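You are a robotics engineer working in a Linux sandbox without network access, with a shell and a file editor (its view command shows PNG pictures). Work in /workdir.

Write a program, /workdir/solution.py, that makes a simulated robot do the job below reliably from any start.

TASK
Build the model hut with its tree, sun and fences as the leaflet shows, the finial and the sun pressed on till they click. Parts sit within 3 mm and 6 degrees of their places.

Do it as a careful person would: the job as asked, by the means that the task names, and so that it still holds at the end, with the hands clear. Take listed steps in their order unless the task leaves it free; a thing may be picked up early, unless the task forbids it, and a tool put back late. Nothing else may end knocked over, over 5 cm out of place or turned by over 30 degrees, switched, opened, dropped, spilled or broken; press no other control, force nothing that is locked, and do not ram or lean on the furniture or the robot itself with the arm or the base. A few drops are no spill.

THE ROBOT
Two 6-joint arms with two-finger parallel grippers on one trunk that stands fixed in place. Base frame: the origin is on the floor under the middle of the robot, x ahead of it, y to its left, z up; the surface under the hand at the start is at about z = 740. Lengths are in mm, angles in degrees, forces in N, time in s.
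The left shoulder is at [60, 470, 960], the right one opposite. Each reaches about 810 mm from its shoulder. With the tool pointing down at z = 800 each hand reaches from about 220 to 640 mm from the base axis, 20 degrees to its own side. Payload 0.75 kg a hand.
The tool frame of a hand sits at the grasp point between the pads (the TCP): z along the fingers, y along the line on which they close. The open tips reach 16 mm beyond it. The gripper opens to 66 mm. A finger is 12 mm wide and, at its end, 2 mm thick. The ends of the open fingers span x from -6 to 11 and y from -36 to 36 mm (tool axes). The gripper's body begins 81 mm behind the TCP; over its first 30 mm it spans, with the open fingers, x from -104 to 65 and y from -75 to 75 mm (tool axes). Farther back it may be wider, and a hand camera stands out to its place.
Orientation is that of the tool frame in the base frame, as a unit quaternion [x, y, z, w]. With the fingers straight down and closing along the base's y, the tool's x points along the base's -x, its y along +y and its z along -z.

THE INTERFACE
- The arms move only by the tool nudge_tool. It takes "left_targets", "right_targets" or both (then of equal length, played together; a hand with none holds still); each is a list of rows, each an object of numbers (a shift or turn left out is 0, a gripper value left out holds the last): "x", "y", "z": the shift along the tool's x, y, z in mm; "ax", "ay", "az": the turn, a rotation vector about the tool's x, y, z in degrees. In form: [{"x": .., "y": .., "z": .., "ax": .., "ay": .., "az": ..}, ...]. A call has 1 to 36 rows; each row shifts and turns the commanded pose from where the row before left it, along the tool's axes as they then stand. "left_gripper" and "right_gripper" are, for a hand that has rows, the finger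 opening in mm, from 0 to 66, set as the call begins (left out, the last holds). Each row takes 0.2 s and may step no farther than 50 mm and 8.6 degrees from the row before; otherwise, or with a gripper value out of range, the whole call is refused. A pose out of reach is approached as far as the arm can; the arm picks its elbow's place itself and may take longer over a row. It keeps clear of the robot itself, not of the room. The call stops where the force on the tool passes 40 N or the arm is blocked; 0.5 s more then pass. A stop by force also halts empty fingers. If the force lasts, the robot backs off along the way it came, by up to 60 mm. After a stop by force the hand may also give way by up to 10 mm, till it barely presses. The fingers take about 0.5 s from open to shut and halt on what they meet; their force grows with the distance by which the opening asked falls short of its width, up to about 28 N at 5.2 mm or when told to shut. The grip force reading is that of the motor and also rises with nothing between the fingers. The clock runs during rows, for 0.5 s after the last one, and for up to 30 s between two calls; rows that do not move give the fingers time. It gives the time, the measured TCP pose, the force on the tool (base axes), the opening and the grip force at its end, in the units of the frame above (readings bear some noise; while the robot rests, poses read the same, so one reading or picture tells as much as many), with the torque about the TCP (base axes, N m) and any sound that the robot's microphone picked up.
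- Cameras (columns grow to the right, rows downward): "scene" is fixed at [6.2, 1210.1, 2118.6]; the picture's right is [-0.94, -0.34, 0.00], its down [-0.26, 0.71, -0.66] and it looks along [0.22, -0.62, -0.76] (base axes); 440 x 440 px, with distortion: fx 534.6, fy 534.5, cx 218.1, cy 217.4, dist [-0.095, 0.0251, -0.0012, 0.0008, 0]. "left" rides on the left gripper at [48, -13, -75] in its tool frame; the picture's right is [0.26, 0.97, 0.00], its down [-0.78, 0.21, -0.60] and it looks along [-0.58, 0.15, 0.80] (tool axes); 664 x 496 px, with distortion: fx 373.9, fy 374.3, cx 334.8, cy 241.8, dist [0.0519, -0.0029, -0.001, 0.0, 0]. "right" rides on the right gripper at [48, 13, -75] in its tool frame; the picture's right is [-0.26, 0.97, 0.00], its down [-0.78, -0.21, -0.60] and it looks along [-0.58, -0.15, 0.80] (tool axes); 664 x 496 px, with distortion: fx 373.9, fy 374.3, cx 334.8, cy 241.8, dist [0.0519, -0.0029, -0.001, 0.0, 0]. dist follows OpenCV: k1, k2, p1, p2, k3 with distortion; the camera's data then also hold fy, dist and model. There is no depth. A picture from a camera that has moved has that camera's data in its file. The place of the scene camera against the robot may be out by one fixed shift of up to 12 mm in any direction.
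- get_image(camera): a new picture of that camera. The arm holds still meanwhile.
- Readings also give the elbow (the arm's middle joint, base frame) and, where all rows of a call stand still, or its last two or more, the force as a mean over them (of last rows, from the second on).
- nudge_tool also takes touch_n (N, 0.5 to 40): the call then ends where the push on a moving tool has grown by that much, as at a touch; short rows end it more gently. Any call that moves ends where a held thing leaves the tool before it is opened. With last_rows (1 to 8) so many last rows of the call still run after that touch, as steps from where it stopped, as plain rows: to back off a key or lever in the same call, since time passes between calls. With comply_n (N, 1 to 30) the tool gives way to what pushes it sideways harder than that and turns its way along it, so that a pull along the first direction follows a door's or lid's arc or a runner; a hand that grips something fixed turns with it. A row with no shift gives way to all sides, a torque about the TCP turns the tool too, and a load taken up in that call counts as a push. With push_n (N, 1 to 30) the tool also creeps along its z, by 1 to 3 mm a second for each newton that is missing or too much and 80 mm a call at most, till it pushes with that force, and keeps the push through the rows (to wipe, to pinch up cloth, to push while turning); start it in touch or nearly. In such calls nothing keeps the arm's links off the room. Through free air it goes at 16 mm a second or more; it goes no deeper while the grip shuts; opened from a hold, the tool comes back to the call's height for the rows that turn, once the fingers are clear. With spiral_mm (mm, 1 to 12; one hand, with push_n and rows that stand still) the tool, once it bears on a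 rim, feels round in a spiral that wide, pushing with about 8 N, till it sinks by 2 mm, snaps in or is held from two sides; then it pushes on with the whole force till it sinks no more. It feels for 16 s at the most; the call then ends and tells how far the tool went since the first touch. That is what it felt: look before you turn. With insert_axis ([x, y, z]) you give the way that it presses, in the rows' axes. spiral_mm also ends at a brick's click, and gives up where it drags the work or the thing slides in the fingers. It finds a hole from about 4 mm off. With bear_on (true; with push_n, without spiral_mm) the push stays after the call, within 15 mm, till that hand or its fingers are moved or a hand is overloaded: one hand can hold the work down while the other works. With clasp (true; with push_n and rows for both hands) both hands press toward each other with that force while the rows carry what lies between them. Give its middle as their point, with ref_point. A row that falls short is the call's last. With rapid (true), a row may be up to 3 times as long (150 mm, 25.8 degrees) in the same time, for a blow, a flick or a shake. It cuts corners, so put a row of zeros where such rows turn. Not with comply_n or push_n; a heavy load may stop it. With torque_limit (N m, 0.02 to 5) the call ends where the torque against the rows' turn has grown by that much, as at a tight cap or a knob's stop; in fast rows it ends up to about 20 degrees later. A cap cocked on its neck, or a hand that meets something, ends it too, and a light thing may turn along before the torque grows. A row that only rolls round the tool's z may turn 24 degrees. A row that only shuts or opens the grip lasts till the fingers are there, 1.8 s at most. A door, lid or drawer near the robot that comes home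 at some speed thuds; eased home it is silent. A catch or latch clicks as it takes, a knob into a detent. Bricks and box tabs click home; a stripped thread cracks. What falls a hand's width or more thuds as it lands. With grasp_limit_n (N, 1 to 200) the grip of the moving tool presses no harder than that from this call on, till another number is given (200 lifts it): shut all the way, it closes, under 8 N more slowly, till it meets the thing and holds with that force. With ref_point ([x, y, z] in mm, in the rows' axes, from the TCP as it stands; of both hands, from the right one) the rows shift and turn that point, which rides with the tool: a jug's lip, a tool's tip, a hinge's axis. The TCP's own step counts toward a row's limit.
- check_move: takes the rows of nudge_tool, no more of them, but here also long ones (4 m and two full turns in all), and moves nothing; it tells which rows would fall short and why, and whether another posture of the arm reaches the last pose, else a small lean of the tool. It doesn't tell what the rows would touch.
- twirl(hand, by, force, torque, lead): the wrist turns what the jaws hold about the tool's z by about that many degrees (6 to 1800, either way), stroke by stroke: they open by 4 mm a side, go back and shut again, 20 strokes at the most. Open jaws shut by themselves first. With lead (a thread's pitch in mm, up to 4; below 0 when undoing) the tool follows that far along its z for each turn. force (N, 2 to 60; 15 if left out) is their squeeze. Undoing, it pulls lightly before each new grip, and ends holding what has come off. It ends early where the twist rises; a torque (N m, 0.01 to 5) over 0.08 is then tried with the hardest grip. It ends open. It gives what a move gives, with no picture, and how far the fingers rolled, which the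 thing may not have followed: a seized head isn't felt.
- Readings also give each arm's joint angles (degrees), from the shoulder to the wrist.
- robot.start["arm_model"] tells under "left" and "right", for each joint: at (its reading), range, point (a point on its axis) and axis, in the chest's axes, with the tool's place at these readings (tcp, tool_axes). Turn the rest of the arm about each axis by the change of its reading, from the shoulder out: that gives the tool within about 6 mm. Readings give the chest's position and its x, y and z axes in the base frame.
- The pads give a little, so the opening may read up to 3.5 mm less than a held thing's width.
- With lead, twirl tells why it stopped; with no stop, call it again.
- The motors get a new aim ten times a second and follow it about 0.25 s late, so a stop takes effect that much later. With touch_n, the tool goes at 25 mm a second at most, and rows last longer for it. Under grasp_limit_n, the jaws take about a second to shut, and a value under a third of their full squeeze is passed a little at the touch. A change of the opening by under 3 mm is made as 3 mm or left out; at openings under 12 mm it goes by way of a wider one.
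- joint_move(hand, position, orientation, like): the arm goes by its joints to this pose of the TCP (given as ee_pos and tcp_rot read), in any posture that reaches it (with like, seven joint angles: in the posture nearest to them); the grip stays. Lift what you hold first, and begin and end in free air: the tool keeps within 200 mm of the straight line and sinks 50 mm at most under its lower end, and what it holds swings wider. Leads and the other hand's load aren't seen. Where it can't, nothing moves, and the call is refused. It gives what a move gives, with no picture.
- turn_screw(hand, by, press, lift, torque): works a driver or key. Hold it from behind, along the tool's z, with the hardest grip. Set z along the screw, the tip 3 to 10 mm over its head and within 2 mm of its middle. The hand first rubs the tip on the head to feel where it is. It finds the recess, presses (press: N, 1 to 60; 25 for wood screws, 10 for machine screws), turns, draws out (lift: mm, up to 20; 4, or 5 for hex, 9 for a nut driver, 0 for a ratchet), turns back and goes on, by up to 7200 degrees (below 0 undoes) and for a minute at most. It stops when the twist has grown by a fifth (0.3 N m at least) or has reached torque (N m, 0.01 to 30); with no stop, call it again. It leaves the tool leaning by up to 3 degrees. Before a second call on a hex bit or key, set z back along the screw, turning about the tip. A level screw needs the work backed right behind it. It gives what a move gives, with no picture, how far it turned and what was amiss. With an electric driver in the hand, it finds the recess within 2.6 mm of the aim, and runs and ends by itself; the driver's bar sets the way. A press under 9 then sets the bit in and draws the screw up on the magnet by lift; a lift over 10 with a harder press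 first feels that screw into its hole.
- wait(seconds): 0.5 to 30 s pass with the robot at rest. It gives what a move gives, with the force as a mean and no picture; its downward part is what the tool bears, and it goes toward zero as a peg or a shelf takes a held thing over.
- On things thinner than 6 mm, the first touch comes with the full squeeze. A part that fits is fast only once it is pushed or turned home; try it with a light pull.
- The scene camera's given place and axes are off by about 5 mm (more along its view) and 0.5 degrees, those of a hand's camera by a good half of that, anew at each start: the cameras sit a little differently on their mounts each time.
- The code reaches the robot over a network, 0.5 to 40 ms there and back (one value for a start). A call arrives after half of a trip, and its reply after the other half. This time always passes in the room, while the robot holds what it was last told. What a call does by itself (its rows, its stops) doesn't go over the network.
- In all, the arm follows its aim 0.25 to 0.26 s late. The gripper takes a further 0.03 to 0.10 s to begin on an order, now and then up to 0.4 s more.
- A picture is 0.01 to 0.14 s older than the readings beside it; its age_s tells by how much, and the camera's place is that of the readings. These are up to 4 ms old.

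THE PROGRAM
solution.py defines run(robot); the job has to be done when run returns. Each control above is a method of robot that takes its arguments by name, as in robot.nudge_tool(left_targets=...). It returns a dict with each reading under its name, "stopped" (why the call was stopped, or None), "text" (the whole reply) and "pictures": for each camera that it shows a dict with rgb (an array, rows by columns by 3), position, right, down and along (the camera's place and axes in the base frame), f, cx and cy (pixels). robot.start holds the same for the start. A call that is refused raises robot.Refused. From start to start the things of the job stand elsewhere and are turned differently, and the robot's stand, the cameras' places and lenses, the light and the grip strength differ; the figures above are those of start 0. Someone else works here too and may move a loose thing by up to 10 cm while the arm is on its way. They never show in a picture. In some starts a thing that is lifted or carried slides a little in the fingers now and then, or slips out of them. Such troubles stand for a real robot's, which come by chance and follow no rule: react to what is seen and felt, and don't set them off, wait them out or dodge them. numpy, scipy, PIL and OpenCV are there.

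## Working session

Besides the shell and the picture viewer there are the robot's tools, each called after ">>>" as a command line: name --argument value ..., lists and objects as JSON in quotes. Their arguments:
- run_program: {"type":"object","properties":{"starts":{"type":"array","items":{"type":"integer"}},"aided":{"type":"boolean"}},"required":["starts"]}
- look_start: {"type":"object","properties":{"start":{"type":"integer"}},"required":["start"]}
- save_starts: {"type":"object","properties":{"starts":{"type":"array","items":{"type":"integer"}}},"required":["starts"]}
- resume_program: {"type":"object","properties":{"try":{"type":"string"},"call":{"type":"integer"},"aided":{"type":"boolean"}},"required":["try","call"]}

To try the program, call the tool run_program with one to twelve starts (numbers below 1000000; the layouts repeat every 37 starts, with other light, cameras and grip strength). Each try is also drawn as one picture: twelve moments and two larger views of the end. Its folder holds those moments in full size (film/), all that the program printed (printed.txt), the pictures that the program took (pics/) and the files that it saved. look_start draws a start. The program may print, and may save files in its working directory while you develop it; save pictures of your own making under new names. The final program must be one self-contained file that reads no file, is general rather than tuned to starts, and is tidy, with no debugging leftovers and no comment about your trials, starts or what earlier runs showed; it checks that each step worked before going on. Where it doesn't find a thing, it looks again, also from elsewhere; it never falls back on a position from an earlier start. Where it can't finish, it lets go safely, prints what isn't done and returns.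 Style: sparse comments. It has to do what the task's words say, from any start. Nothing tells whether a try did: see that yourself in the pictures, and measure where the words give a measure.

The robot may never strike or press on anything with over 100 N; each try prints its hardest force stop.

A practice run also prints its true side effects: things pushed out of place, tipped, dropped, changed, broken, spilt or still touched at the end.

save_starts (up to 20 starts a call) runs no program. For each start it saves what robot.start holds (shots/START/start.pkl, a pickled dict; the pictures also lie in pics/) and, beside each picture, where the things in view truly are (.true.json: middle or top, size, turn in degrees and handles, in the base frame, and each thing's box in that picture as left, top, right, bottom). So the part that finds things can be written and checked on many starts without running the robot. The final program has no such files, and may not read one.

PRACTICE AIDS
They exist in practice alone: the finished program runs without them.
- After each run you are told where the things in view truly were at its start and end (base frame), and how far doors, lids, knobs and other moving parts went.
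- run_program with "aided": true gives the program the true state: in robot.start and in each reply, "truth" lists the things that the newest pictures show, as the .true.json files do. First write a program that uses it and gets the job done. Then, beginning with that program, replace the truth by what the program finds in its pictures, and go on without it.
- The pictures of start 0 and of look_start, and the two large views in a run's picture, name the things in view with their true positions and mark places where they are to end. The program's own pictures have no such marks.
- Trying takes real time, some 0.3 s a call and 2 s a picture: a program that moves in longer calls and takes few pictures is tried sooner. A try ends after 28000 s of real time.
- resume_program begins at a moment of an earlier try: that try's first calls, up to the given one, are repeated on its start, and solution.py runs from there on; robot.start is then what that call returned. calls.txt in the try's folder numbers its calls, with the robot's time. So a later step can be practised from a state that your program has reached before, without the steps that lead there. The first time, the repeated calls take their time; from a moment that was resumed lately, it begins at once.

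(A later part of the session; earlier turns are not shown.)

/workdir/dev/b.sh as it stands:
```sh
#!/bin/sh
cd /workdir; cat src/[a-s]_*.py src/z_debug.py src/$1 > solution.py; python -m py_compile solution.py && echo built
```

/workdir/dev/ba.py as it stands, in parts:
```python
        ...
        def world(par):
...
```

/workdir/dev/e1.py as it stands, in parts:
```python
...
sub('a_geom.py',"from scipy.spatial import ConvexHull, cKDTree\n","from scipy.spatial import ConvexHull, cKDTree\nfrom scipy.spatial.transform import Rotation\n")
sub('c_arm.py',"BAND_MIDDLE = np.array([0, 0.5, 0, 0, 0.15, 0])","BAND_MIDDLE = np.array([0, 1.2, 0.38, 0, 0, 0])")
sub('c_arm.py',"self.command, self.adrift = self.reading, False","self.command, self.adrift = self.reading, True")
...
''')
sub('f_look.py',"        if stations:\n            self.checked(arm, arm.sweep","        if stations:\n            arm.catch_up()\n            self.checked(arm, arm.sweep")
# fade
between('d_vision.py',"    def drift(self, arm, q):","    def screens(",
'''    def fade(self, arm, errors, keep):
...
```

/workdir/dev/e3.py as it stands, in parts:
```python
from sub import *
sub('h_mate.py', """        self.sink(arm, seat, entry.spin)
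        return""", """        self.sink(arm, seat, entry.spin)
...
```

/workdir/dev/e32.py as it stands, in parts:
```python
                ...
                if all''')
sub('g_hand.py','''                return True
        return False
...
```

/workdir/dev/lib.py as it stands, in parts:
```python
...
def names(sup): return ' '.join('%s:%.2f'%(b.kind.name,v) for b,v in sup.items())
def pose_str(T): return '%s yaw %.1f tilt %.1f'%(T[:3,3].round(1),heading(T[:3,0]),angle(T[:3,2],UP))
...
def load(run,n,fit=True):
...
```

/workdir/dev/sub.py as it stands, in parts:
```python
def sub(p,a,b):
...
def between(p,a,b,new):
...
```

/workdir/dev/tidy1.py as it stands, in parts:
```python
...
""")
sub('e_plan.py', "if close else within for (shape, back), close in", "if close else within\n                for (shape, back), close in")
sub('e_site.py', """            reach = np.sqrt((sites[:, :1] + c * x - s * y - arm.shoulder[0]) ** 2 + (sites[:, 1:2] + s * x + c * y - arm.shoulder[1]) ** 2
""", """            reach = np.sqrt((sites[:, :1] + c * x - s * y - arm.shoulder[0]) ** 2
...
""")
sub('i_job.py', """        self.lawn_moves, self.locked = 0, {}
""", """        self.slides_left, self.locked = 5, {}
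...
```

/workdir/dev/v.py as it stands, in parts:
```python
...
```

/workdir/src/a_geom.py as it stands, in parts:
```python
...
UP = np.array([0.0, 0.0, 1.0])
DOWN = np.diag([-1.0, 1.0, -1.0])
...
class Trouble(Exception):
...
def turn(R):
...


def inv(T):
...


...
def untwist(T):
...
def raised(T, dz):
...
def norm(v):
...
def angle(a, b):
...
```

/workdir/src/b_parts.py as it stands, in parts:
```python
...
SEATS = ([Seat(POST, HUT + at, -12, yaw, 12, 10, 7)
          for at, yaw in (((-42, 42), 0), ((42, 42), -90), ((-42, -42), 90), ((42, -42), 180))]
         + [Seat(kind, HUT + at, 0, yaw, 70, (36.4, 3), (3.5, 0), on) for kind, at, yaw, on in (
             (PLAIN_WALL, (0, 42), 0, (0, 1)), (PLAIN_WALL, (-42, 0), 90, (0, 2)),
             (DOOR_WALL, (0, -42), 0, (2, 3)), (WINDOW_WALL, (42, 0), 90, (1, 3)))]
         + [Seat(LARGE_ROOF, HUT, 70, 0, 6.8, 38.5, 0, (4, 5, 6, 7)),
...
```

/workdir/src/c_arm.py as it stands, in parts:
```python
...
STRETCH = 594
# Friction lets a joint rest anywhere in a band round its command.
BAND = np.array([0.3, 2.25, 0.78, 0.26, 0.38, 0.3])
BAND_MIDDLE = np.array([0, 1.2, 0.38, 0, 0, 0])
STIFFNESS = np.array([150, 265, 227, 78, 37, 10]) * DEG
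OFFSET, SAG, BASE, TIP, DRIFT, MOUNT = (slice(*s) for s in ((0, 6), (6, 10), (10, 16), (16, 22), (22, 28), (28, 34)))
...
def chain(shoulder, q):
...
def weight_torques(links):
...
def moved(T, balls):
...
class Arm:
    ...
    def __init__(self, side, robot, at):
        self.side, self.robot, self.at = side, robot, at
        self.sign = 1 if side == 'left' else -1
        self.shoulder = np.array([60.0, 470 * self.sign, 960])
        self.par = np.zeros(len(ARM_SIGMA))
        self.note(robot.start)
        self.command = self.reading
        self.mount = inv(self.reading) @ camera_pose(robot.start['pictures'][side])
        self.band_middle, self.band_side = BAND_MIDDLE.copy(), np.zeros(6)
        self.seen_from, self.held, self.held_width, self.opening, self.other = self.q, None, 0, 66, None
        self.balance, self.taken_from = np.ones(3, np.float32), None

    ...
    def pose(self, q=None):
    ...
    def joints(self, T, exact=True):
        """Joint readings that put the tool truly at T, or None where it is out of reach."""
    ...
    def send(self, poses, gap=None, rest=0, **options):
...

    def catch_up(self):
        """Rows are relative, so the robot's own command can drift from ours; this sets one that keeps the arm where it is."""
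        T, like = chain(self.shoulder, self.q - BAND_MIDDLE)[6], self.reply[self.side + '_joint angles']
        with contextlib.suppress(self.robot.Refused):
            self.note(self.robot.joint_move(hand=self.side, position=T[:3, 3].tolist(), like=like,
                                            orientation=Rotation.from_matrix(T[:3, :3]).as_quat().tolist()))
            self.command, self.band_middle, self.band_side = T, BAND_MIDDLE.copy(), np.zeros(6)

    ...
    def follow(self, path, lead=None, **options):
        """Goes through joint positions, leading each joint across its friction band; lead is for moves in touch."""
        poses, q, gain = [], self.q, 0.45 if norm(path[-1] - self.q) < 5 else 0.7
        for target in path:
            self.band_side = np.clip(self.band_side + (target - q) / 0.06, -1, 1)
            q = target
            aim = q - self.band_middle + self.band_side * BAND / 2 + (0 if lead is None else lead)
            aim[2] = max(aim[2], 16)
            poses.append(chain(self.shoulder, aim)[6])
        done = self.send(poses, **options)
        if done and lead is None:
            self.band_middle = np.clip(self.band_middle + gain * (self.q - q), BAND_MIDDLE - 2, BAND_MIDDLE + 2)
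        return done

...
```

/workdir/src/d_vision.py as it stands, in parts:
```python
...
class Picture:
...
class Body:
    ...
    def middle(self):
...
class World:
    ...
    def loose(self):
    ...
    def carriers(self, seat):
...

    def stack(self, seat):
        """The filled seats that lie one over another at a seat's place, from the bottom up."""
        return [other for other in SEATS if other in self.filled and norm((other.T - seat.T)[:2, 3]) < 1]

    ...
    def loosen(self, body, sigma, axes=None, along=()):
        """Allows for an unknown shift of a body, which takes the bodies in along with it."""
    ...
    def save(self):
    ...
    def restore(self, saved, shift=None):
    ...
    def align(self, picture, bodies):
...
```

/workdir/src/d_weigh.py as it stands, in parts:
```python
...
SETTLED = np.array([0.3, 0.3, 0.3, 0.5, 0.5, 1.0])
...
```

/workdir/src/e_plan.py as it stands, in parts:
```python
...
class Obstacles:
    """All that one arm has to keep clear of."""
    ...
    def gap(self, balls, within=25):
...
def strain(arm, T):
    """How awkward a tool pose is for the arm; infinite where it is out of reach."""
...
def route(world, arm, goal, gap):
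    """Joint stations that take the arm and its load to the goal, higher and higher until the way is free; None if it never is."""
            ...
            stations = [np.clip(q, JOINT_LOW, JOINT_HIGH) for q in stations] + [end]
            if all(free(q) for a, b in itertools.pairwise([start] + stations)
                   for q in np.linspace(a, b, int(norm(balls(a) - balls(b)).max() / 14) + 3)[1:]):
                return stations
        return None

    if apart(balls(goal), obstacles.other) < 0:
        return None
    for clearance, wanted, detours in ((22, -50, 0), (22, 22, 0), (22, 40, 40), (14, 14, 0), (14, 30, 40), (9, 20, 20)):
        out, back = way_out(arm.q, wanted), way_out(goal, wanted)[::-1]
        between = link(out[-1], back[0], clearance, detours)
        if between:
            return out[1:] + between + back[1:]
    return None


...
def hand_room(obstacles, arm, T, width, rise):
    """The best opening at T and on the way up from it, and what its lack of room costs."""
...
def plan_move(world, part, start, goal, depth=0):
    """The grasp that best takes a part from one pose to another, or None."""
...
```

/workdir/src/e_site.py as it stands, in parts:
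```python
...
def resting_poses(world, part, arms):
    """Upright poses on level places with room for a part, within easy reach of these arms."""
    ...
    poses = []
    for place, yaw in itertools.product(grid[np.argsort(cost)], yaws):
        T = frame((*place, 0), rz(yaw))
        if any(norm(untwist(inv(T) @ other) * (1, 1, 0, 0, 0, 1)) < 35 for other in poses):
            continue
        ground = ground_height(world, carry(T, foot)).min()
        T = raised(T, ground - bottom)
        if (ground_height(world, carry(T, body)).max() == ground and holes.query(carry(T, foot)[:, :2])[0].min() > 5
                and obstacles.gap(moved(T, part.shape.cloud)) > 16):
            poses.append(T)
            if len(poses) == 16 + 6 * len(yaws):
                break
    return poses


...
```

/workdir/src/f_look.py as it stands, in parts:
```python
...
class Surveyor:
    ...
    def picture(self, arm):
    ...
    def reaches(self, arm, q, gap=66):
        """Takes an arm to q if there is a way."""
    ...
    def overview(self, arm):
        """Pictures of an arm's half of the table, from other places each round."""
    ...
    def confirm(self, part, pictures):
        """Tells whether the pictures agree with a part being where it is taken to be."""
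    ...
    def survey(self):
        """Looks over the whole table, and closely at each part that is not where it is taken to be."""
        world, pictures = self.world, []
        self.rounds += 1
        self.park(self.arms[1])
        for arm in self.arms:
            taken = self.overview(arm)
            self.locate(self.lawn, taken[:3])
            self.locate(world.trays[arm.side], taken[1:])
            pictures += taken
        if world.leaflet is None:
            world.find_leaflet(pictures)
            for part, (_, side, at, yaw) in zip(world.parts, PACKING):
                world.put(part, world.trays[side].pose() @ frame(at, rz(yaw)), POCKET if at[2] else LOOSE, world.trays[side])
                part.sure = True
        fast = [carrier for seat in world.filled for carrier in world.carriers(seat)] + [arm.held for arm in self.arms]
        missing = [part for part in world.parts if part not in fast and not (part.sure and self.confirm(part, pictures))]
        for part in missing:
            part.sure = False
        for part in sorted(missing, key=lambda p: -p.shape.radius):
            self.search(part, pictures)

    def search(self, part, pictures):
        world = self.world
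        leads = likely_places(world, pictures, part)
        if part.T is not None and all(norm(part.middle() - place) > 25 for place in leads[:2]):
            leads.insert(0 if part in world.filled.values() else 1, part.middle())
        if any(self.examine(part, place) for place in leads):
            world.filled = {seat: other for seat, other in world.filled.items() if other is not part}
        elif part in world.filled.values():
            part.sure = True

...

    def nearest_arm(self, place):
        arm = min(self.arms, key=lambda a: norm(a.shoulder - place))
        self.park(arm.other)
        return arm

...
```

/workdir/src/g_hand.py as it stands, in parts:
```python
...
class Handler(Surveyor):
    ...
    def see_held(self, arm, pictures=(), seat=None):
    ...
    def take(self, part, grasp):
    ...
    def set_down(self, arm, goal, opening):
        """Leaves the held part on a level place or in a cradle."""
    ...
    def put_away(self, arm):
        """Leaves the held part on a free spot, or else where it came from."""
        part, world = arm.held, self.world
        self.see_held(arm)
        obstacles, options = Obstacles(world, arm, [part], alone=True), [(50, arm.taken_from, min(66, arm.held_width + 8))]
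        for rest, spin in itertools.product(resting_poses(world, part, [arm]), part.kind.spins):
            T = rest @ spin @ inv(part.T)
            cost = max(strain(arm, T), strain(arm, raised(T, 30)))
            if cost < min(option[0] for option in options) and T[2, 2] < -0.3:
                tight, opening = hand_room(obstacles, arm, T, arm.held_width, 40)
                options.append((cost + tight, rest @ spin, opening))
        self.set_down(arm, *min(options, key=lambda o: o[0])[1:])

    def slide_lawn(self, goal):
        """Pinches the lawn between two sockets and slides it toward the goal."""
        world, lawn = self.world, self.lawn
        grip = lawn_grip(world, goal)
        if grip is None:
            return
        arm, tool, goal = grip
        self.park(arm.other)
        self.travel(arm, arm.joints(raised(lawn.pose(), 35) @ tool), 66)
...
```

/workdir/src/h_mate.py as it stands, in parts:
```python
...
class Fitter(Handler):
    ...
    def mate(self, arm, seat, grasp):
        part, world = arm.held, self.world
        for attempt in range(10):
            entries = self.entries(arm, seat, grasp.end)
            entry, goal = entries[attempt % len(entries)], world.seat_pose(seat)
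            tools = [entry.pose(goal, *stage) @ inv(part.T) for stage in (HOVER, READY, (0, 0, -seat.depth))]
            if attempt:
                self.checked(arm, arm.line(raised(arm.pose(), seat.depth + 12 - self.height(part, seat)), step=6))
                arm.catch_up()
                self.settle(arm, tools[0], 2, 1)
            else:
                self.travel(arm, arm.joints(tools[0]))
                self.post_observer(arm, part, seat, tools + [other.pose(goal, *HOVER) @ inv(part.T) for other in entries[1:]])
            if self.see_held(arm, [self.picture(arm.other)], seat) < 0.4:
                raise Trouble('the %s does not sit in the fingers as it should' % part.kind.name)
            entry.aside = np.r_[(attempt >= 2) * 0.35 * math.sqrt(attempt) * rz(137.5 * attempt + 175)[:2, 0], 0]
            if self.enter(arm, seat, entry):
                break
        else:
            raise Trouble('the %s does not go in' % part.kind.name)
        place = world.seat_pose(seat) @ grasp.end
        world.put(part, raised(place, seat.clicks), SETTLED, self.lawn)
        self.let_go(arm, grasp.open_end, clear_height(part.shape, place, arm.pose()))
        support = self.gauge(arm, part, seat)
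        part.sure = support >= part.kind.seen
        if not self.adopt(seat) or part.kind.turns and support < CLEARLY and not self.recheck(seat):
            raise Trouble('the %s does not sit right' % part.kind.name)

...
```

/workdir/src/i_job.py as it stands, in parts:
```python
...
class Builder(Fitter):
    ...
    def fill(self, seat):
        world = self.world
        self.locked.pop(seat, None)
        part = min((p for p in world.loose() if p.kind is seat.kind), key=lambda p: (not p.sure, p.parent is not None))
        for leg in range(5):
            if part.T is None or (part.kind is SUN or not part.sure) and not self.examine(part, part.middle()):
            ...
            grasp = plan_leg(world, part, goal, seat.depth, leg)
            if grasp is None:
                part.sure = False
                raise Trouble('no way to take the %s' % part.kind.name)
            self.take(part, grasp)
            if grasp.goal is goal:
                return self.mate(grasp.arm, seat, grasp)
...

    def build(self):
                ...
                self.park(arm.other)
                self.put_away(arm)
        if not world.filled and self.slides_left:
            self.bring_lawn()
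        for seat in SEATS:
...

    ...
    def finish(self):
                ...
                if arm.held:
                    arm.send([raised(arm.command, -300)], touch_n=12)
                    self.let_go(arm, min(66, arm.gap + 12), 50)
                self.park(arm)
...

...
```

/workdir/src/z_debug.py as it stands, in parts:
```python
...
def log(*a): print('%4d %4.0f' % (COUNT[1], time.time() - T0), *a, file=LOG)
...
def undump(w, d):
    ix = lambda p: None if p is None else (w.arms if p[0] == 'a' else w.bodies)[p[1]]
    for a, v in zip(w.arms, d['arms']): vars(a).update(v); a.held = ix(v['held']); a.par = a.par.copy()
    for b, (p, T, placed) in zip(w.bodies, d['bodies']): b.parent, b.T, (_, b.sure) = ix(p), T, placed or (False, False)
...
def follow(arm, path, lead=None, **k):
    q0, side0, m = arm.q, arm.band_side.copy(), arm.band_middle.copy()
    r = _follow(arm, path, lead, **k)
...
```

```bash
cd /workdir/dev; cat > e_tmp.py <<'EOF'
from sub import *
sub('c_arm.py', '''# Friction lets a joint rest anywhere in a band round its command.
BAND = np.array([0.3, 2.25, 0.78, 0.26, 0.38, 0.3])
BAND_MIDDLE = np.array([0, 1.2, 0.38, 0, 0, 0])
''', '''# Friction lets a joint rest anywhere in a band round its command; the shoulder's band widens and sinks with its load.
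BAND = np.array([0.3, 1.2, 0.75, 0.26, 0.38, 0.3])
BAND_MIDDLE = np.array([0, 0.13, 0.36, 0, 0, 0])
BAND_GROWTH = np.array([0, 0.14, 0, 0, 0, 0])
''')
sub('c_arm.py', "self.band_middle, self.band_side = BAND_MIDDLE.copy(), np.zeros(6)\n        self.seen_from", "self.trim, self.band_side = np.zeros((2, 6))\n        self.seen_from")
sub('c_arm.py', '''    def catch_up(self):''', '''    def command_for(self, q, side):
        """The joint command that leaves the arm at q after a move to this side of the friction bands."""
        growth = BAND_GROWTH * weight_torques(chain(self.shoulder, q))[0]
        return q - BAND_MIDDLE - growth + side * (BAND + growth) / 2

    def catch_up(self):''')
sub('c_arm.py', "chain(self.shoulder, self.q - BAND_MIDDLE)[6]", "chain(self.shoulder, self.command_for(self.q, 0))[6]")
sub('c_arm.py', "self.command, self.band_middle, self.band_side = T, BAND_MIDDLE.copy(), np.zeros(6)", "self.command, (self.trim, self.band_side) = T, np.zeros((2, 6))")
sub('c_arm.py', "aim = q - self.band_middle + self.band_side * BAND / 2 + (0 if lead is None else lead)", "aim = self.command_for(q, self.band_side) + self.trim + (0 if lead is None else lead)")
sub('c_arm.py', "self.band_middle = np.clip(self.band_middle + gain * (self.q - q), BAND_MIDDLE - 2, BAND_MIDDLE + 2)", "self.trim = np.clip(self.trim + gain * (q - self.q), -2, 2)")
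sub('z_debug.py', "arm.band_middle.copy()", "arm.trim.copy()")
sub('z_debug.py', "a.held = ix(v['held']);", "a.held = ix(v['held']); a.trim = v.get('trim', np.zeros(6));")
sub('e_plan.py', "((22, -50, 0), (22, 22, 0), (22, 40, 40), (14, 14, 0), (14, 30, 40), (9, 20, 20))", "((22, 24, 0), (22, 40, 40), (14, 14, 0), (14, 30, 40), (14, -50, 0), (9, 20, 20))")
sub('f_look.py', '''        for arm in self.arms:
            taken = self.overview(arm)
''', '''        for arm in self.free_arms():
            taken = self.overview(arm)
''')
between('f_look.py', "        fast = [carrier", "    def search(", '''        checked = [arm.held for arm in self.arms]
        while due := [part for part in world.parts if part not in checked and not world.covered(part)]:
            checked += due
            missing = [part for part in due if not (part.sure and self.confirm(part, pictures))]
            for part in missing:
                part.sure = False
            for part in sorted(missing, key=lambda p: -p.shape.radius):
                self.search(part, pictures)

''')
sub('f_look.py', '''    def nearest_arm(self, place):
        arm = min(self.arms, key''', '''    def free_arms(self):
        """The arms whose cameras no load blocks."""
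        return [arm for arm in self.arms if not arm.held]

    def nearest_arm(self, place):
        arm = min(self.free_arms(), key''')
sub('d_vision.py', '''    def stack(self, seat):''', '''    def covered(self, part):
        return any(part in self.carriers(seat) for seat in self.filled)

    def stack(self, seat):''')
sub('i_job.py', '''                self.put_away(arm)
        if not world.filled''', '''                self.put_away(arm)
                self.survey()
        if not world.filled''')
sub('i_job.py', '''            if grasp is None:
                part.sure = False
''', '''            if grasp is None:
                if self.uncover(part):
                    continue
                part.sure = False
''')
sub('g_hand.py', '''    def slide_lawn(self, goal):''', '''    def uncover(self, part):
        """Sets aside the topmost of the loose parts that lie over a part; tells whether there was one."""
        offsets = {p: p.middle() - part.middle() for p in self.world.loose() if p.sure}
        above = [p for p, offset in offsets.items() if offset[2] > 8 and norm(offset[:2]) < p.shape.points[:, 0].max()]
        top = max(above, key=lambda p: offsets[p][2], default=None)
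        grasp = top and plan_move(self.world, top, top.pose(), top.pose())
        if grasp:
            self.take(top, grasp)
            self.put_away(grasp.arm)
        return bool(grasp)

    def slide_lawn(self, goal):''')
EOF
cat sub.py; python e_tmp.py; cd ..; grep -n "band_middle" src/*.py; sed -n '/def survey/,/def views/p' src/f_look.py; python --version; echo "def run(robot): go_on(resumed(robot,'043_start92',433,False))" > src/t_res.py; dev/b.sh t_res.py
```

```text
def sub(p,a,b):
    p='/workdir/src/'+p; s=open(p).read(); assert s.count(a)==1,(p,s.count(a),a); open(p,'w').write(s.replace(a,b))
def between(p,a,b,new):
    p='/workdir/src/'+p; s=open(p).read(); i=s.index(a); j=s.index(b,i) if b else len(s); open(p,'w').write(s[:i]+new+s[j:])
src/t_ins.py:33:            arm.band_middle = np.clip(arm.band_middle, BAND_MIDDLE - .5, BAND_MIDDLE + .5)
src/t_survey.py:13:        a.sweep([q], rest=1); lag.append((a.side, a.q - q, a.band_middle.copy(), a.band_side.copy(), q)); return True
    def survey(self):
        """Looks over the whole table, and closely at each part that is not where it is taken to be."""
        world, pictures = self.world, []
        self.rounds += 1
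        self.park(self.arms[1])
        for arm in self.free_arms():
            taken = self.overview(arm)
            self.locate(self.lawn, taken[:3])
            self.locate(world.trays[arm.side], taken[1:])
            pictures += taken
        if world.leaflet is None:
            world.find_leaflet(pictures)
            for part, (_, side, at, yaw) in zip(world.parts, PACKING):
                world.put(part, world.trays[side].pose() @ frame(at, rz(yaw)), POCKET if at[2] else LOOSE, world.trays[side])
                part.sure = True
        checked = [arm.held for arm in self.arms]
        while due := [part for part in world.parts if part not in checked and not world.covered(part)]:
            checked += due
            missing = [part for part in due if not (part.sure and self.confirm(part, pictures))]
            for part in missing:
                part.sure = False
            for part in sorted(missing, key=lambda p: -p.shape.radius):
                self.search(part, pictures)

    def search(self, part, pictures):
        world = self.world
        leads = likely_places(world, pictures, part)
        if part.T is not None and all(norm(part.middle() - place) > 25 for place in leads[:2]):
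            leads.insert(0 if part in world.filled.values() else 1, part.middle())
        if any(self.examine(part, place) for place in leads):
            world.filled = {seat: other for seat, other in world.filled.items() if other is not part}
        elif part in world.filled.values():
            part.sure = True

    def views(self, arm, place, distance, count, ignore=()):
Python 3.13.15
built
```

>>> resume_program --try "043_start92" --call 433

```text
start 92: the program ran to its end; ended at 1463 s after 306 calls; force stops 0; side effects: hut tier on the floor; picture: runs/045_start92/film.png
truly, at the start (base frame, mm): model lawn middle [448.0, 74.0, 753.0], turned -167.0 degrees; grooved corner post middle [339.0, 477.0, 789.0], turned -83.0 degrees; grooved corner post middle [345.0, 422.0, 789.0], turned -83.0 degrees; grooved corner post middle [352.0, 366.0, 789.0], turned -83.0 degrees; grooved corner post middle [358.0, 311.0, 789.0], turned -83.0 degrees; door wall middle [479.0, 464.0, 783.0], turned -83.0 degrees; window wall middle [492.0, 355.0, 783.0], turned -83.0 degrees; plain wall middle [554.0, 473.0, 783.0], turned -83.0 degrees; plain wall middle [566.0, 364.0, 783.0], turned -83.0 degrees; picket fence middle [408.0, 456.0, 770.0], turned -83.0 degrees; picket fence middle [420.0, 347.0, 770.0], turned -83.0 degrees; large roof tier middle [530.0, -184.0, 772.0], turned -97.0 degrees; medium roof tier middle [378.0, -158.0, 776.0], turned -97.0 degrees; small roof tier middle [328.0, -326.0, 775.0], turned -94.0 degrees; tree trunk middle [432.0, -320.0, 801.0], turned -97.0 degrees; large tree crown middle [491.0, -314.0, 769.0], turned -97.0 degrees
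truly, at the end (base frame, mm): model lawn middle [416.0, 146.0, 753.0], turned -168.0 degrees; grooved corner post middle [392.0, 164.0, 795.0], turned -78.0 degrees; grooved corner post middle [474.0, 183.0, 795.0], turned -168.0 degrees; grooved corner post middle [410.0, 82.0, 795.0], turned 12.0 degrees; grooved corner post middle [492.0, 100.0, 795.0], turned 102.0 degrees; door wall middle [432.0, 174.0, 801.0], turned 13.0 degrees; window wall middle [401.0, 123.0, 801.0], turned 102.0 degrees; plain wall middle [451.0, 90.0, 801.0], turned -168.0 degrees; picket fence middle [408.0, 456.0, 770.0], turned -83.0 degrees; picket fence middle [421.0, 347.0, 770.0], turned -83.0 degrees; large roof tier middle [465.0, 128.0, 858.0], turned -32.0 degrees; medium roof tier middle [149.0, 222.0, 33.0], turned 89.0 degrees; small roof tier middle [327.0, -326.0, 775.0], turned -94.0 degrees; tree trunk middle [431.0, -320.0, 801.0], turned -97.0 degrees; large tree crown middle [490.0, -315.0, 769.0], turned -97.0 degrees; small tree crown middle [557.0, -413.0, 753.0], turned -80.0 degrees
Looking again: no room for the hand.
Looking again: no free way for the left arm.
Looking again: no free way for the left arm.
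Looking again: no free way for the left arm.
Looking again: no free way for the left arm.
Looking again: no free way for the left arm.
Not done: a medium roof is not in place; a small roof is not in place; a finial is not in place; a pole is not in place; a trunk is not in place; a large crown is not in place; a small crown is not in place; a sun is not in place; a fence is not in place; a fence is not in place.
```

```bash
cd /workdir; grep -v '    at\|   pic' runs/045_start92/log.txt | cut -c1-220 | head -70; grep '   pic' runs/045_start92/log.txt | sed -n 28,60p
```

```text
 433    9 SURVEY 2 pic 1
 479   72 EXAMINE medium roof True [436. 128. 876.] [460.4 135.3 864.1] yaw -0 tilt 5.6 pic 14
 490   92 EXAMINE small crown True [ 548. -416.  766.] [ 551.1 -416.4  766.7] yaw -74 tilt 179.5 pic 17
 501  118 EXAMINE large roof False [438. 129. 851.] [437.7 128.7 836.5] yaw 57 tilt 0.2 pic 20
 513  146 EXAMINE large roof False [ 752. -424.  762.] [437.7 128.7 836.5] yaw 57 tilt 0.2 pic 23
 513  146    CHECKPOINT seat9 call 513
 513  147 TAKE medium roof left cost 1.6 lean 0 [ 0.  0. 35.] 23 39 39 from [460.4 135.3 864.1] yaw -0 tilt 5.6 to [438. 129. 857.] pic 24
 522  160  closed 23.1 32.8 [-0.04  0.03 -0.58  0.28  0.15  0.09]
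 524  164  held 23.1 [-0.84  0.15 -0.71  0.05  0.68  0.23]
 530  175  sight 0.76 hold [ -2.16   0.13 -41.17] rel [ 1.21 -1.38 34.03 -0.27 -0.26  0.  ] seat [1.17 1.15 0.5 ] pic 27
 541  191  sight 0.77 hold [ -0.81   1.64 -40.5 ] rel [-1.58  1.4  21.1   1.61  4.24  0.09] seat [1.16 1.15 0.5 ] pic 29
 541  191  ENTER mr False [0.71 0.71] [0 0] [-1.58  1.4  21.1   1.61  4.24  0.09]
 546  201  sight 0.83 hold [ -0.64   1.5  -40.54] rel [ 0.04 -0.69 36.06 -0.13 -0.47  0.  ] seat [1.16 1.15 0.5 ] pic 31
 557  219  sight 0.82 hold [  1.     1.53 -40.32] rel [-1.41  1.91 22.55  3.67  2.12  0.  ] seat [1.16 1.15 0.5 ] pic 33
 557  219  ENTER mr False [0.71 0.71] [0 0] [-1.41  1.91 22.55  3.67  2.12  0.  ]
 562  231  sight 0.87 hold [  1.12   1.19 -40.51] rel [-1.12 -1.17 34.85  0.29 -0.51  0.  ] seat [1.16 1.16 0.49] pic 35
 573  249  sight 0.84 hold [  3.07   1.24 -40.26] rel [-1.41  2.65 22.34  3.87  2.44  0.01] seat [1.16 1.16 0.49] pic 37
 573  249  ENTER mr False [0.71 0.71] [0 0] [-1.41  2.65 22.34  3.87  2.44  0.01]
 578  261  sight 0.89 hold [  3.14   0.92 -40.37] rel [-0.49 -0.55 35.89  0.51 -0.63 -0.  ] seat [1.16 1.16 0.49] pic 39
 589  282  sight 0.74 hold [  5.57   1.06 -39.96] rel [-2.2   2.23 22.01  4.6   2.74  0.  ] seat [1.16 1.16 0.49] pic 41
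 589  282  ENTER mr False [0.71 0.71] [0 0] [-2.2   2.23 22.01  4.6   2.74  0.  ]
 594  296  sight 0.80 hold [  5.69   0.72 -40.03] rel [-0.8  -0.29 36.26  0.36 -0.53 -0.  ] seat [1.16 1.16 0.49] pic 43
 605  315  sight 0.83 hold [  8.68   0.85 -39.24] rel [-0.79  2.08 21.66  5.52  3.25  0.  ] seat [1.16 1.16 0.49] pic 45
 605  315  ENTER mr False [0.71 0.71] [0 0] [-0.79  2.08 21.66  5.52  3.25  0.  ]
 605  315 TROUBLE no room for the hand | entries < mate < fill pic 45
 605  315    CHECKPOINT trouble2 call 605
 607  322 SURVEY 3 pic 46
 631  357 PUT AWAY medium roof
 632  388 TROUBLE no free way for the left arm | travel < set_down < put_away pic 52
 632  388    CHECKPOINT trouble3 call 632
 632  388 SURVEY 4 pic 53
 650  427 EXAMINE sun False [516. 348. 767.] [523.7 349.5 757.6] yaw -1 tilt 0.0 pic 58
 650  427 EXAMINE sun False [536. 388. 767.] [523.7 349.5 757.6] yaw -1 tilt 0.0 pic 58
 659  453 EXAMINE sun False [ 288. -684.  767.] [523.7 349.5 757.6] yaw -1 tilt 0.0 pic 61
 661  462 PUT AWAY medium roof
 662  486 TROUBLE no free way for the left arm | travel < set_down < put_away pic 62
 662  486    CHECKPOINT trouble4 call 662
 662  486 SURVEY 5 pic 63
 680  521 EXAMINE sun False [528. 360. 779.] [523.7 349.5 757.6] yaw -1 tilt 0.0 pic 68
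 680  522 EXAMINE sun False [540. 404. 755.] [523.7 349.5 757.6] yaw -1 tilt 0.0 pic 68
 682  526 PUT AWAY medium roof
 683  558 TROUBLE no free way for the left arm | travel < set_down < put_away pic 69
 683  558    CHECKPOINT trouble5 call 683
 683  558 SURVEY 6 pic 70
 701  595 EXAMINE sun False [532. 356. 755.] [523.7 349.5 757.6] yaw -1 tilt 0.0 pic 75
 701  595 EXAMINE sun False [512. 328. 779.] [523.7 349.5 757.6] yaw -1 tilt 0.0 pic 75
 710  624 EXAMINE sun False [ 296. -688.  755.] [523.7 349.5 757.6] yaw -1 tilt 0.0 pic 78
 712  634 PUT AWAY medium roof
 713  660 TROUBLE no free way for the left arm | travel < set_down < put_away pic 79
 713  660    CHECKPOINT trouble6 call 713
 713  660 SURVEY 7 pic 80
 731  696 EXAMINE sun False [520. 352. 779.] [523.7 349.5 757.6] yaw -1 tilt 0.0 pic 85
 731  696 EXAMINE sun False [548. 392. 755.] [523.7 349.5 757.6] yaw -1 tilt 0.0 pic 85
 733  701 PUT AWAY medium roof
 734  730 TROUBLE no free way for the left arm | travel < set_down < put_away pic 86
 734  730    CHECKPOINT trouble7 call 734
 735  748 REPLY stopped in row 7 (left hand): the force on the tool changed by as much as was asked; the commanded pose now lies on the row's line, as far along as the tool got ["left joints allow a turn about the tool's
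 737  751 REPLY None ["left joints allow a turn about the tool's z of: [160.0, -180.0]", 'heard: thud']
 468   48    pic 9 r tra:100
 468   48    pic 11 r tra:100
 468   48    pic 10 r tra:95
 473   58    pic 12 l law:92 tra:100 tra:100
 476   63    pic 13 l law:91 tra:98 tra:100
 479   66    pic 14 l law:95 tra:72
 484   80    pic 15 r tra:95
 487   85    pic 16 r tra:100
 490   89    pic 17 r law:87 tra:96 tra:98
 495  101    pic 18 l law:94 tra:100 tra:100
 498  105    pic 19 l law:89 tra:30
 501  109    pic 20 l law:96 tra:91
 506  127    pic 21 r 
 509  130    pic 22 r 
 513  137    pic 23 r law:91 tra:100 tra:100
 518  156    pic 24 l law:100 tra:98 mr:76
 524  164    pic 25 l tra:99 mr:75
 530  172    pic 26 r law:100 tra:100 mr:77 pos:100 pos:98 pos:100 pw:100 lr:9
 530  172    pic 27 l law:97 tra:100 tra:100 mr:75
 530  173    pic 26 r law:99 tra:100 mr:75 pos:100 pos:98 pos:100 pw:100 lr:7
 530  173    pic 27 l law:97 tra:100 tra:100 mr:75
 530  174    pic 26 r law:99 tra:100 mr:75 pos:100 pos:98 pos:100 pw:100 lr:7
 530  175    pic 27 l law:97 tra:100 tra:100 mr:75
 541  189    pic 28 r law:100 tra:88 mr:31 pos:100 pos:98 pos:100 pw:100 lr:3
 541  189    pic 29 l law:83 mr:25
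 541  190    pic 28 r law:99 tra:100 mr:80 pos:100 pos:98 pos:100 pw:100 lr:3
 541  190    pic 29 l law:91 mr:70
 541  191    pic 28 r law:99 tra:100 mr:82 pos:100 pos:98 pos:100 pw:100 lr:36
 541  191    pic 29 l law:93 mr:73
 546  198    pic 30 r law:100 tra:100 mr:84 pos:100 pos:98 pos:100 pw:100 lr:15
 546  199    pic 31 l law:99 tra:100 tra:100 mr:82
 546  200    pic 30 r law:99 tra:100 mr:85 pos:100 pos:98 pos:100 pw:100 lr:13
 546  200    pic 31 l law:96 tra:100 tra:100 mr:82
```

```bash
cd /workdir/dev; cat > a_tmp.py <<'EOF'
from lib import *
w,p=load('045_start92',52,False)
arm=w.arms[0]; part=arm.held
print(arm.pose()[:3,3], untwist(turn(DOWN)@part.T), angle(part.pose()[:3,2],UP), arm.held_width)
obstacles=Obstacles(w,arm,[part],alone=True)
t=time.time(); R=resting_poses(w,part,[arm]); print(len(R),time.time()-t)
for rest in R:
    out=[]
    for spin in part.kind.spins:
        T=rest@spin@inv(part.T)
        cost=max(strain(arm,T),strain(arm,raised(T,30)))
        if cost<50: out.append((round(cost+hand_room(obstacles,arm,T,arm.held_width,40)[0],1),spin))
    if out:
        c,spin=min(out,key=lambda o:o[0]); q=arm.joints(raised(rest@spin,25)@inv(part.T)); t=time.time()
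        print(rest[:3,3],c,q,route(w,arm,q,arm.gap) is not None,'%.1f'%(time.time()-t))
    else: print(rest[:3,3],None)
EOF
python a_tmp.py; cd ..; python dev/v.py 045_start92 18/19/20/12/13/14 400 0.6 3 prior
```

```text
[ 298.28  469.52 1060.07] [  8.68   0.85 -39.24   1.49 -21.33  -0.29] 21.79227131056016 23.1
18 2.258798360824585
[301.33 110.   766.  ] 0.6 [-60.25  37.09  82.12   9.35  78.7   42.46] False 10.5
[291.33 150.   766.  ] 0.6 [-58.98  30.59  94.16  10.09  73.07  42.15] False 11.1
[311.33  60.   766.  ] 0.6 [-61.8   46.51  64.21   8.63  87.26  43.05] True 6.2
[ 341.33 -120.    758.  ] 1.7 [ -59.56   57.79   43.75  -14.23   59.72 -143.24] True 0.2
[ 381.33 -120.    758.  ] None
[ 331.33 -160.    758.  ] None
[541.33 -20.   740.  ] None
[ 421.33 -130.    758.  ] None
[ 371.33 -160.    758.  ] None
[ 351.33 -190.    758.  ] None
[ 411.33 -170.    758.  ] None
[ 291.33 -460.    740.  ] None
[ 391.33 -430.    740.  ] None
[ 361.33 -450.    740.  ] None
[ 331.33 -470.    740.  ] None
[ 431.33 -440.    740.  ] None
[ 391.33 -470.    740.  ] None
[ 451.33 -470.    740.  ] None
```

View /workdir/v/a.png

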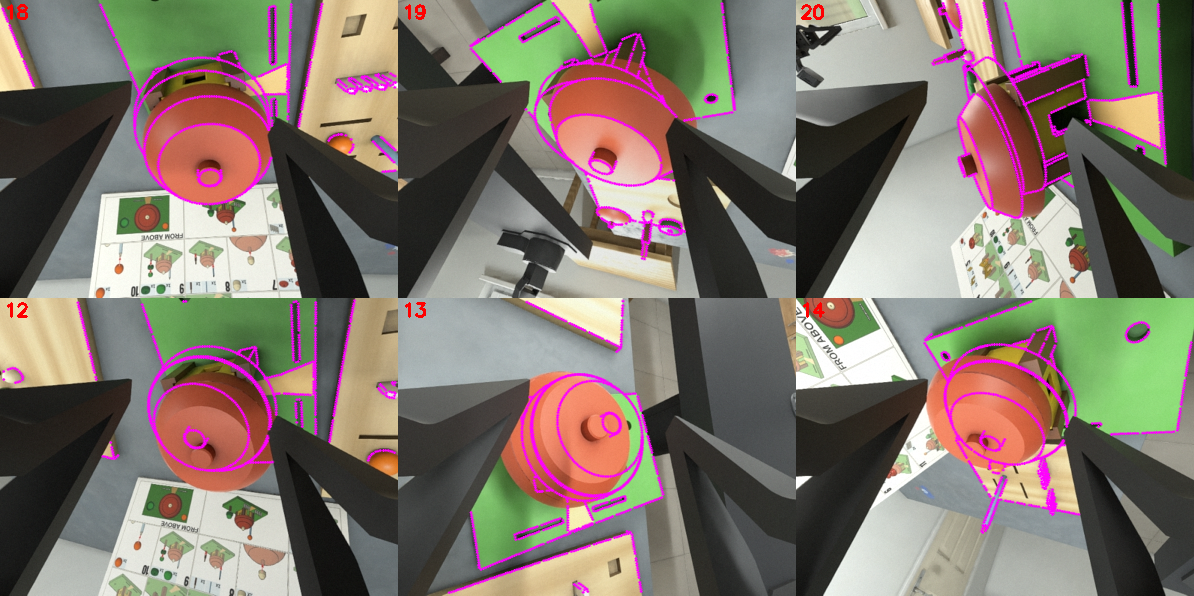

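```bash
cd /workdir/dev; cat > car.py <<'EOF'
import glob,re,collections,numpy as np
C={'medium roof':'lr','small roof':'mr','finial':'sr','large crown':'tru','small crown':'lc','sun':'pol'}
out=collections.defaultdict(list)
for f in sorted(glob.glob('/workdir/runs/0[34]*/log.txt')):
    run=f.split('/')[3]
    if int(run[:3])<37: continue
    cur=None;buf=[]
    for l in open(f):
        m=re.search(r'TAKE (.*?) (left|right)',l)
        if m: cur=m[1]
        if '   pic' in l: buf.append(l); continue
        if ' sight ' in l and cur in C:
            n=int(l.split()[-1]); v=collections.defaultdict(list)
            for b in buf:
                k=int(b.split()[3])
                if k>=n-1: v[k]+=[int(x) for x in re.findall(r' %s:(\d+)'%C[cur],b)]
            s=[max(x) for x in v.values() if x]
            out[cur].append((max(s) if s else -1,run,n))
        buf=[]
for k,v in out.items():
    print(k,len(v),'unseen',sum(x[0]<0 for x in v),sorted(x for x in v if x[0]>=0 and 'start92' not in x[1])[:8])
EOF
python car.py; cat > a_tmp.py <<'EOF'
from lib import *
P=[load('045_start92',n,False)[1] for n in range(46,52)]
w,p=load('045_start92',52,False)
part=w.filled[SEATS[8]]; print(part.sure,pose_str(part.pose()),part.kind.seen)
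for n in range(46,52):
    d=pickle.load(open(f'/workdir/runs/045_start92/dbg/{n:03d}.pkl','rb')); d['data']['rgb']=cv2.imdecode(d['data']['rgb'],1)
    pic=Picture(w.arms[1],d['data']); s=w.save(); w.loosen(part,SETTLED); print(n,names(w.align(pic,[part]))); w.restore(s)
EOF
python a_tmp.py; awk '$1>=607 && $1<=632' ../runs/045_start92/log.txt | cut -c1-150 | tail -22
```

```text
medium roof 88 unseen 7 [(76, '040_start45', 105), (78, '039_start45', 96), (79, '037_start7', 109), (79, '041_start82', 95), (81, '041_start80', 100), (82, '037_start201', 123), (82, '039_start66', 96), (83, '039_start48', 117)]
small roof 47 unseen 0 [(69, '037_start200', 109), (76, '039_start47', 123), (78, '043_start87', 106), (80, '041_start74', 104), (81, '037_start44', 132), (81, '043_start91', 108), (82, '037_start112', 138), (82, '039_start51', 103)]
finial 84 unseen 0 [(38, '039_start57', 123), (40, '037_start201', 146), (57, '041_start79', 125), (59, '039_start48', 140), (64, '039_start45', 115), (65, '037_start201', 144), (75, '041_start79', 127), (75, '041_start84', 124)]
large crown 47 unseen 0 [(87, '039_start47', 158), (88, '041_start85', 201), (88, '043_start86', 147), (90, '039_start55', 152), (90, '041_start75', 143), (92, '039_start45', 154), (92, '039_start49', 150), (93, '039_start57', 150)]
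small crown 82 unseen 0 [(82, '041_start74', 171), (84, '039_start48', 231), (84, '039_start57', 158), (85, '039_start48', 233), (85, '043_start77', 187), (86, '039_start45', 160), (87, '041_start75', 165), (88, '039_start48', 229)]
sun 214 unseen 0 [(87, '041_start84', 190), (88, '039_start57', 183), (92, '039_start55', 175), (92, '043_start90', 162), (93, '039_start55', 171), (93, '041_start78', 184), (93, '043_start90', 164), (93, '043_start90', 166)]
True [437.8 128.2 836.5] yaw 56.6 tilt 0.2 0.55
46 large roof:0.48
47 large roof:0.56
48 large roof:0.82
49 
50 large roof:0.71
51 
 607  322 SURVEY 3 pic 46
 629  348    pic 46 r law:98
 629  348    pic 47 r law:99
 629  348    pic 48 r law:82
 629  348    pic 47 r law:100
 629  348    pic 46 r law:99
 629  348    pic 48 r law:81
 629  349    pic 47 r tra:100
 629  349    pic 48 r tra:100
 629  349    pic 49 r tra:100
 629  349    pic 50 r tra:100
 629  349    pic 51 r tra:100
 629  349    pic 47 r tra:100
 629  349    pic 48 r tra:100
 629  350    pic 49 r tra:100
 629  350    pic 50 r tra:100
 629  350    pic 51 r tra:100
 631  357 PUT AWAY medium roof
 632  358    pic 52 l law:99 tra:96 mr:88
 632  388 TROUBLE no free way for the left arm | travel < set_down < put_away pic 52
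 632  388    CHECKPOINT trouble3 call 632
 632  388 SURVEY 4 pic 53
```

```bash
cd /workdir/dev; cat > e_tmp.py <<'EOF'
from sub import *
sub('h_mate.py', '''            if self.see_held(arm, [self.picture(arm.other)], seat) < 0.4:
                raise Trouble('the %s does not sit in the fingers as it should' % part.kind.name)
''', '''            side_view = [self.picture(arm.other)]
            if self.see_held(arm, side_view, seat) < 0.4:
                raise Trouble('the %s does not sit in the fingers as it should' % part.kind.name)
            for carrier in world.carriers(seat) if attempt and seat.over_peg else ():
                if not self.confirm(carrier, side_view):
                    carrier.sure = False
                    raise Trouble('the %s is not where it was' % carrier.kind.name)
''')
sub('e_site.py', "and obstacles.gap(moved(T, part.shape.cloud)) > 16):", "and all(obstacles.gap(moved(raised(T, h), part.shape.cloud)) > 16 for h in (0, 40, 80))):")
sub('g_hand.py', '''        self.set_down(arm, *min(options, key=lambda o: o[0])[1:])
''', '''        for _, goal, opening in sorted(options, key=lambda o: o[0])[:8]:
            if self.reaches(arm, arm.joints(raised(goal, 25) @ inv(part.T))):
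                return self.set_down(arm, goal, opening)
        raise Trouble('no place to leave the %s' % part.kind.name)
''')
sub('i_job.py', '''                    arm.send([raised(arm.command, -300)], touch_n=12)
''', '''                    self.reaches(arm, arm.joints(raised(self.world.trays[arm.side].pose(), 220) @ turn(DOWN)))
                    arm.send([raised(arm.command, -300)], touch_n=12)
''')
EOF
python e_tmp.py; cd ..; dev/b.sh t_res.py; awk '$1>=715 && $1<=890' runs/043_start90/log.txt | grep -v '   pic' | cut -c1-170 | head -64
```

```text
built
 717 1071 EXAMINE sun True [430. 570. 755.] [430.2 570.2 739.9] yaw -0 tilt 0.0 pic 158
 717 1071 TAKE sun left cost 2.5 lean 30 [ 0.   0.  13.3] 34 50 50 from [430.2 570.2 739.9] yaw -0 tilt 0.0 to [532.   6. 893.] pic 159
 725 1080  closed 32.5 28.9 [-0.64 -0.01 -0.39 -0.21  0.05 -0.25]
 727 1082  held 32.5 [-1.68 -0.05 -0.31 -0.39  0.41 -0.29]
 733 1093  sight 0.97 hold [ -7.42   0.24 -16.86] rel [ 0.97  1.09 32.88  0.01  1.09  0.01] seat [-0.51 -0.41  0.29] pic 162
 734 1094     at [-1.17 -1.55 14.46 -0.3  -0.1  -0.  ] err [-1.17 -1.55 -2.54] F [3.0, -2.9, 3.5]
 735 1094     at [ 0.53 -1.87 13.58 -0.36 -0.58  0.  ] err [ 0.53 -1.87 -3.42] F [0.0, -0.4, -2.9]
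 736 1095     at [-0.19 -0.56 14.36 -0.23 -0.24  0.  ] err [-0.19 -0.56  0.36] F [11.5, -10.3, 1.1]
 737 1096     at [ 0.77  0.44 13.46 -0.16 -0.03 -0.  ] err [ 0.77  0.44 -0.54] F [12.4, -11.5, 0.6]
 738 1097     at [ 0.34 -1.06 12.27 -0.33 -0.2  -0.  ] err [ 0.34 -1.06 -1.73] F [11.5, -10.8, -0.1]
 739 1098     at [-0.27 -0.48  9.95 -0.1   0.1  -0.  ] err [-0.27 -0.48 -4.05] F [12.1, -11.7, -0.7]
 740 1099     at [-0.19 -0.24 14.93  0.32 -0.21 -0.  ] err [-0.19 -0.24  0.93] F [-2.3, 2.0, -5.0]
 741 1101     at [-0.81  2.64 12.    0.51  0.52  0.  ] err [-0.81  2.64  4.  ] F [5.3, -5.9, 8.2]
 742 1103     at [-1.7   1.4  11.    0.55  0.48 -0.  ] err [-1.7  1.4  4. ] F [-9.5, 8.2, 2.9]
 744 1105  sight 0.96 hold [ -7.34   0.44 -14.55] rel [-1.69  1.39 12.56 -2.18 -1.74 -0.01] seat [-0.75 -0.76  0.47] pic 164
 744 1105  ENTER sun False [0.71 0.71] [0 0] [-1.69  1.39 12.56 -2.18 -1.74 -0.01]
 749 1111  sight 0.92 hold [ -7.79   0.47 -14.3 ] rel [-0.32 -0.14 22.76 -2.05 -1.82 -0.  ] seat [-0.72 -0.62  0.73] pic 166
 750 1112     at [ 0.17 -1.33 13.83 -0.36 -0.26 -0.  ] err [ 0.17 -1.33 -3.17] F [13.7, -12.6, 0.7]
 751 1112     at [-0.55 -0.12 17.41  0.08 -0.19  0.  ] err [-0.55 -0.12  0.41] F [6.0, -5.9, -2.3]
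 752 1113     at [ 0.42  0.38 15.49  0.3   0.03 -0.  ] err [0.42 0.38 1.49] F [13.5, -12.2, -0.5]
 753 1114     at [ 1.29  0.25 13.9   0.07  0.12  0.  ] err [ 1.29  0.25 -0.1 ] F [-7.5, 7.3, -1.3]
 754 1114     at [ 0.4   0.82 15.49  0.15  0.24  0.  ] err [0.4  0.82 1.49] F [-7.3, 5.8, -0.7]
 755 1115     at [-0.13 -0.66 15.51 -0.17  0.17  0.  ] err [-0.13 -0.66  1.51] F [-12.8, 10.5, -1.8]
 756 1115     at [-0.21 -0.42 15.8   0.24 -0.1  -0.  ] err [-0.21 -0.42  1.8 ] F [-8.7, 6.6, -0.2]
 757 1117     at [-1.52  0.48 12.57  0.53  0.6   0.  ] err [-1.52  0.48  4.57] F [1.9, -2.7, 6.6]
 758 1119     at [-0.95  1.73 12.47  0.57  0.7   0.  ] err [-0.95  1.73  4.9 ] F [4.7, -3.0, 7.6]
 760 1122  sight 0.96 hold [ -7.92   0.46 -14.16] rel [-1.27  1.21 12.21  0.13  0.34  0.  ] seat [-1.01  0.31  0.75] pic 168
 760 1122  ENTER sun False [0.71 0.71] [0 0] [-1.27  1.21 12.21  0.13  0.34  0.  ]
 765 1127  sight 0.94 hold [ -8.19   0.52 -14.07] rel [-0.69  0.36 27.63 -1.64 -1.27 -0.  ] seat [-0.58 -0.41  0.93] pic 170
 766 1128     at [ 0.54  0.15 11.18 -0.26 -0.43  0.  ] err [ 0.54 -0.34 -5.82] F [13.7, -13.5, -0.5]
 767 1129     at [-0.93 -0.43 15.55  0.06  0.14  0.  ] err [-0.93 -0.92 -1.45] F [4.5, -4.2, -3.8]
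 768 1130     at [-0.51  0.5  15.74 -0.    0.25  0.  ] err [-0.51  0.    1.74] F [-4.7, 5.3, 0.6]
 769 1130     at [ 0.41  0.53 15.16 -0.06 -0.11  0.  ] err [0.41 0.03 1.16] F [0.5, -1.1, 2.0]
 770 1131     at [ 0.05  0.89 15.04  0.15  0.04 -0.  ] err [0.05 0.4  1.04] F [3.1, -2.9, 3.9]
 771 1132     at [ 0.86  0.29 12.06 -0.03 -0.13  0.  ] err [ 0.86 -0.21 -1.94] F [3.9, -2.9, 4.1]
 772 1132     at [ 0.6   0.06 15.16 -0.27 -0.03 -0.  ] err [ 0.6  -0.44  1.16] F [-11.7, 12.1, -1.0]
 773 1134     at [-0.79  0.68 10.95  0.22  0.24  0.  ] err [-0.79  0.18  2.95] F [2.3, -1.7, 5.5]
 774 1136     at [-0.99  1.45 11.04  0.43  0.39 -0.  ] err [-0.99  1.45  5.09] F [4.4, -4.6, 6.9]
 776 1138  sight 0.97 hold [ -8.26   0.55 -13.94] rel [ 0.65  3.48 11.16 -0.23 -0.02 -0.  ] seat [-2.98 -1.87  0.81] pic 172
 776 1138  ENTER sun False [0.71 0.71] [0 0] [ 0.65  3.48 11.16 -0.23 -0.02 -0.  ]
 781 1144  sight 0.95 hold [ -8.43   0.6  -13.73] rel [-2.07 -3.1  23.27 -1.88 -1.53 -0.01] seat [-0.71 -0.55  0.9 ] pic 174
 782 1145     at [ 0.06 -1.06 13.07 -0.33 -0.53  0.  ] err [ 0.47 -0.62 -3.93] F [13.1, -12.4, -0.7]
 783 1146     at [-0.   -0.37 14.85 -0.39  0.04 -0.  ] err [ 0.41  0.07 -2.15] F [11.6, -9.0, -2.1]
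 784 1146     at [ 0.08  0.83 15.15  0.2  -0.15 -0.  ] err [0.49 1.28 1.15] F [13.6, -12.6, -0.8]
 785 1147     at [-0.68 -0.61 13.74  0.34 -0.02 -0.  ] err [-0.28 -0.17 -0.26] F [13.0, -12.4, -0.9]
 786 1147     at [ 0.39 -0.44 13.35 -0.12  0.12  0.  ] err [ 0.8   0.01 -0.65] F [-6.2, 4.8, -3.7]
 787 1148     at [-0.   -0.56 13.55 -0.12  0.12  0.  ] err [ 0.41 -0.12 -0.45] F [-10.0, 7.7, -0.7]
 788 1149     at [-0.49 -0.72 13.64  0.04  0.22  0.  ] err [-0.08 -0.27 -0.36] F [-8.4, 7.8, -0.8]
 789 1150     at [-1.23  0.05 13.63  0.3   0.27 -0.  ] err [-0.82  0.49  5.63] F [2.3, -2.3, 3.5]
 790 1151     at [-0.6   0.16 12.74  0.24  0.14 -0.  ] err [-0.6   0.16  4.11] F [-0.4, 0.6, 3.5]
 792 1152  sight 0.96 hold [ -8.43   0.61 -13.63] rel [-1.15  0.26 12.77 -0.03  0.02 -0.  ] seat [-0.51 -0.39  0.98] pic 176
 792 1152  ENTER sun False [0.71 0.71] [0 0] [-1.15  0.26 12.77 -0.03  0.02 -0.  ]
 797 1156  sight 0.94 hold [ -8.66   0.63 -13.44] rel [ 0.95 -0.96 23.47 -1.37 -1.34 -0.  ] seat [-0.59 -0.44  1.01] pic 178
 798 1157     at [ 1.59 -0.79 14.3  -0.38 -0.25 -0.  ] err [ 0.89 -0.85 -2.7 ] F [13.5, -10.4, -0.7]
 799 1157     at [ 0.86  1.16 17.37  0.16  0.05 -0.  ] err [0.17 1.1  0.37] F [4.7, -3.9, -3.1]
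 800 1158     at [ 1.89 -0.32 10.19  0.08  0.   -0.  ] err [ 1.2  -0.38 -3.81] F [-1.6, -0.2, 1.4]
 801 1159     at [ 0.65 -1.58 15.19 -0.17 -0.22  0.  ] err [-0.05 -1.64  1.19] F [-8.2, 7.1, 0.1]
 802 1160     at [ 0.66  0.29 15.68 -0.07  0.06 -0.  ] err [-0.04  0.23  1.68] F [-2.7, 3.1, 0.9]
 803 1161     at [ 0.51  0.85 15.68  0.11  0.11  0.  ] err [-0.19  0.79  1.68] F [0.6, -0.8, 2.5]
 804 1161     at [ 0.95  1.11 15.28  0.17 -0.03 -0.  ] err [0.25 1.05 1.28] F [1.4, -1.2, 2.9]
 805 1163     at [-1.09  0.48 12.38 -0.03  0.35  0.  ] err [-1.78  0.42  4.38] F [2.9, -1.5, 4.7]
 806 1165     at [-1.94  1.01 12.07  0.61  0.37 -0.  ] err [-1.94  1.01  4.69] F [-3.2, 0.1, 5.5]
 808 1168  sight 0.96 hold [ -8.71   0.64 -13.36] rel [-1.09 -0.18 12.23  0.35  0.32 -0.  ] seat [-2.1   0.94  0.94] pic 180
 808 1168  ENTER sun False [0.71 0.71] [0 0] [-1.09 -0.18 12.23  0.35  0.32 -0.  ]
```

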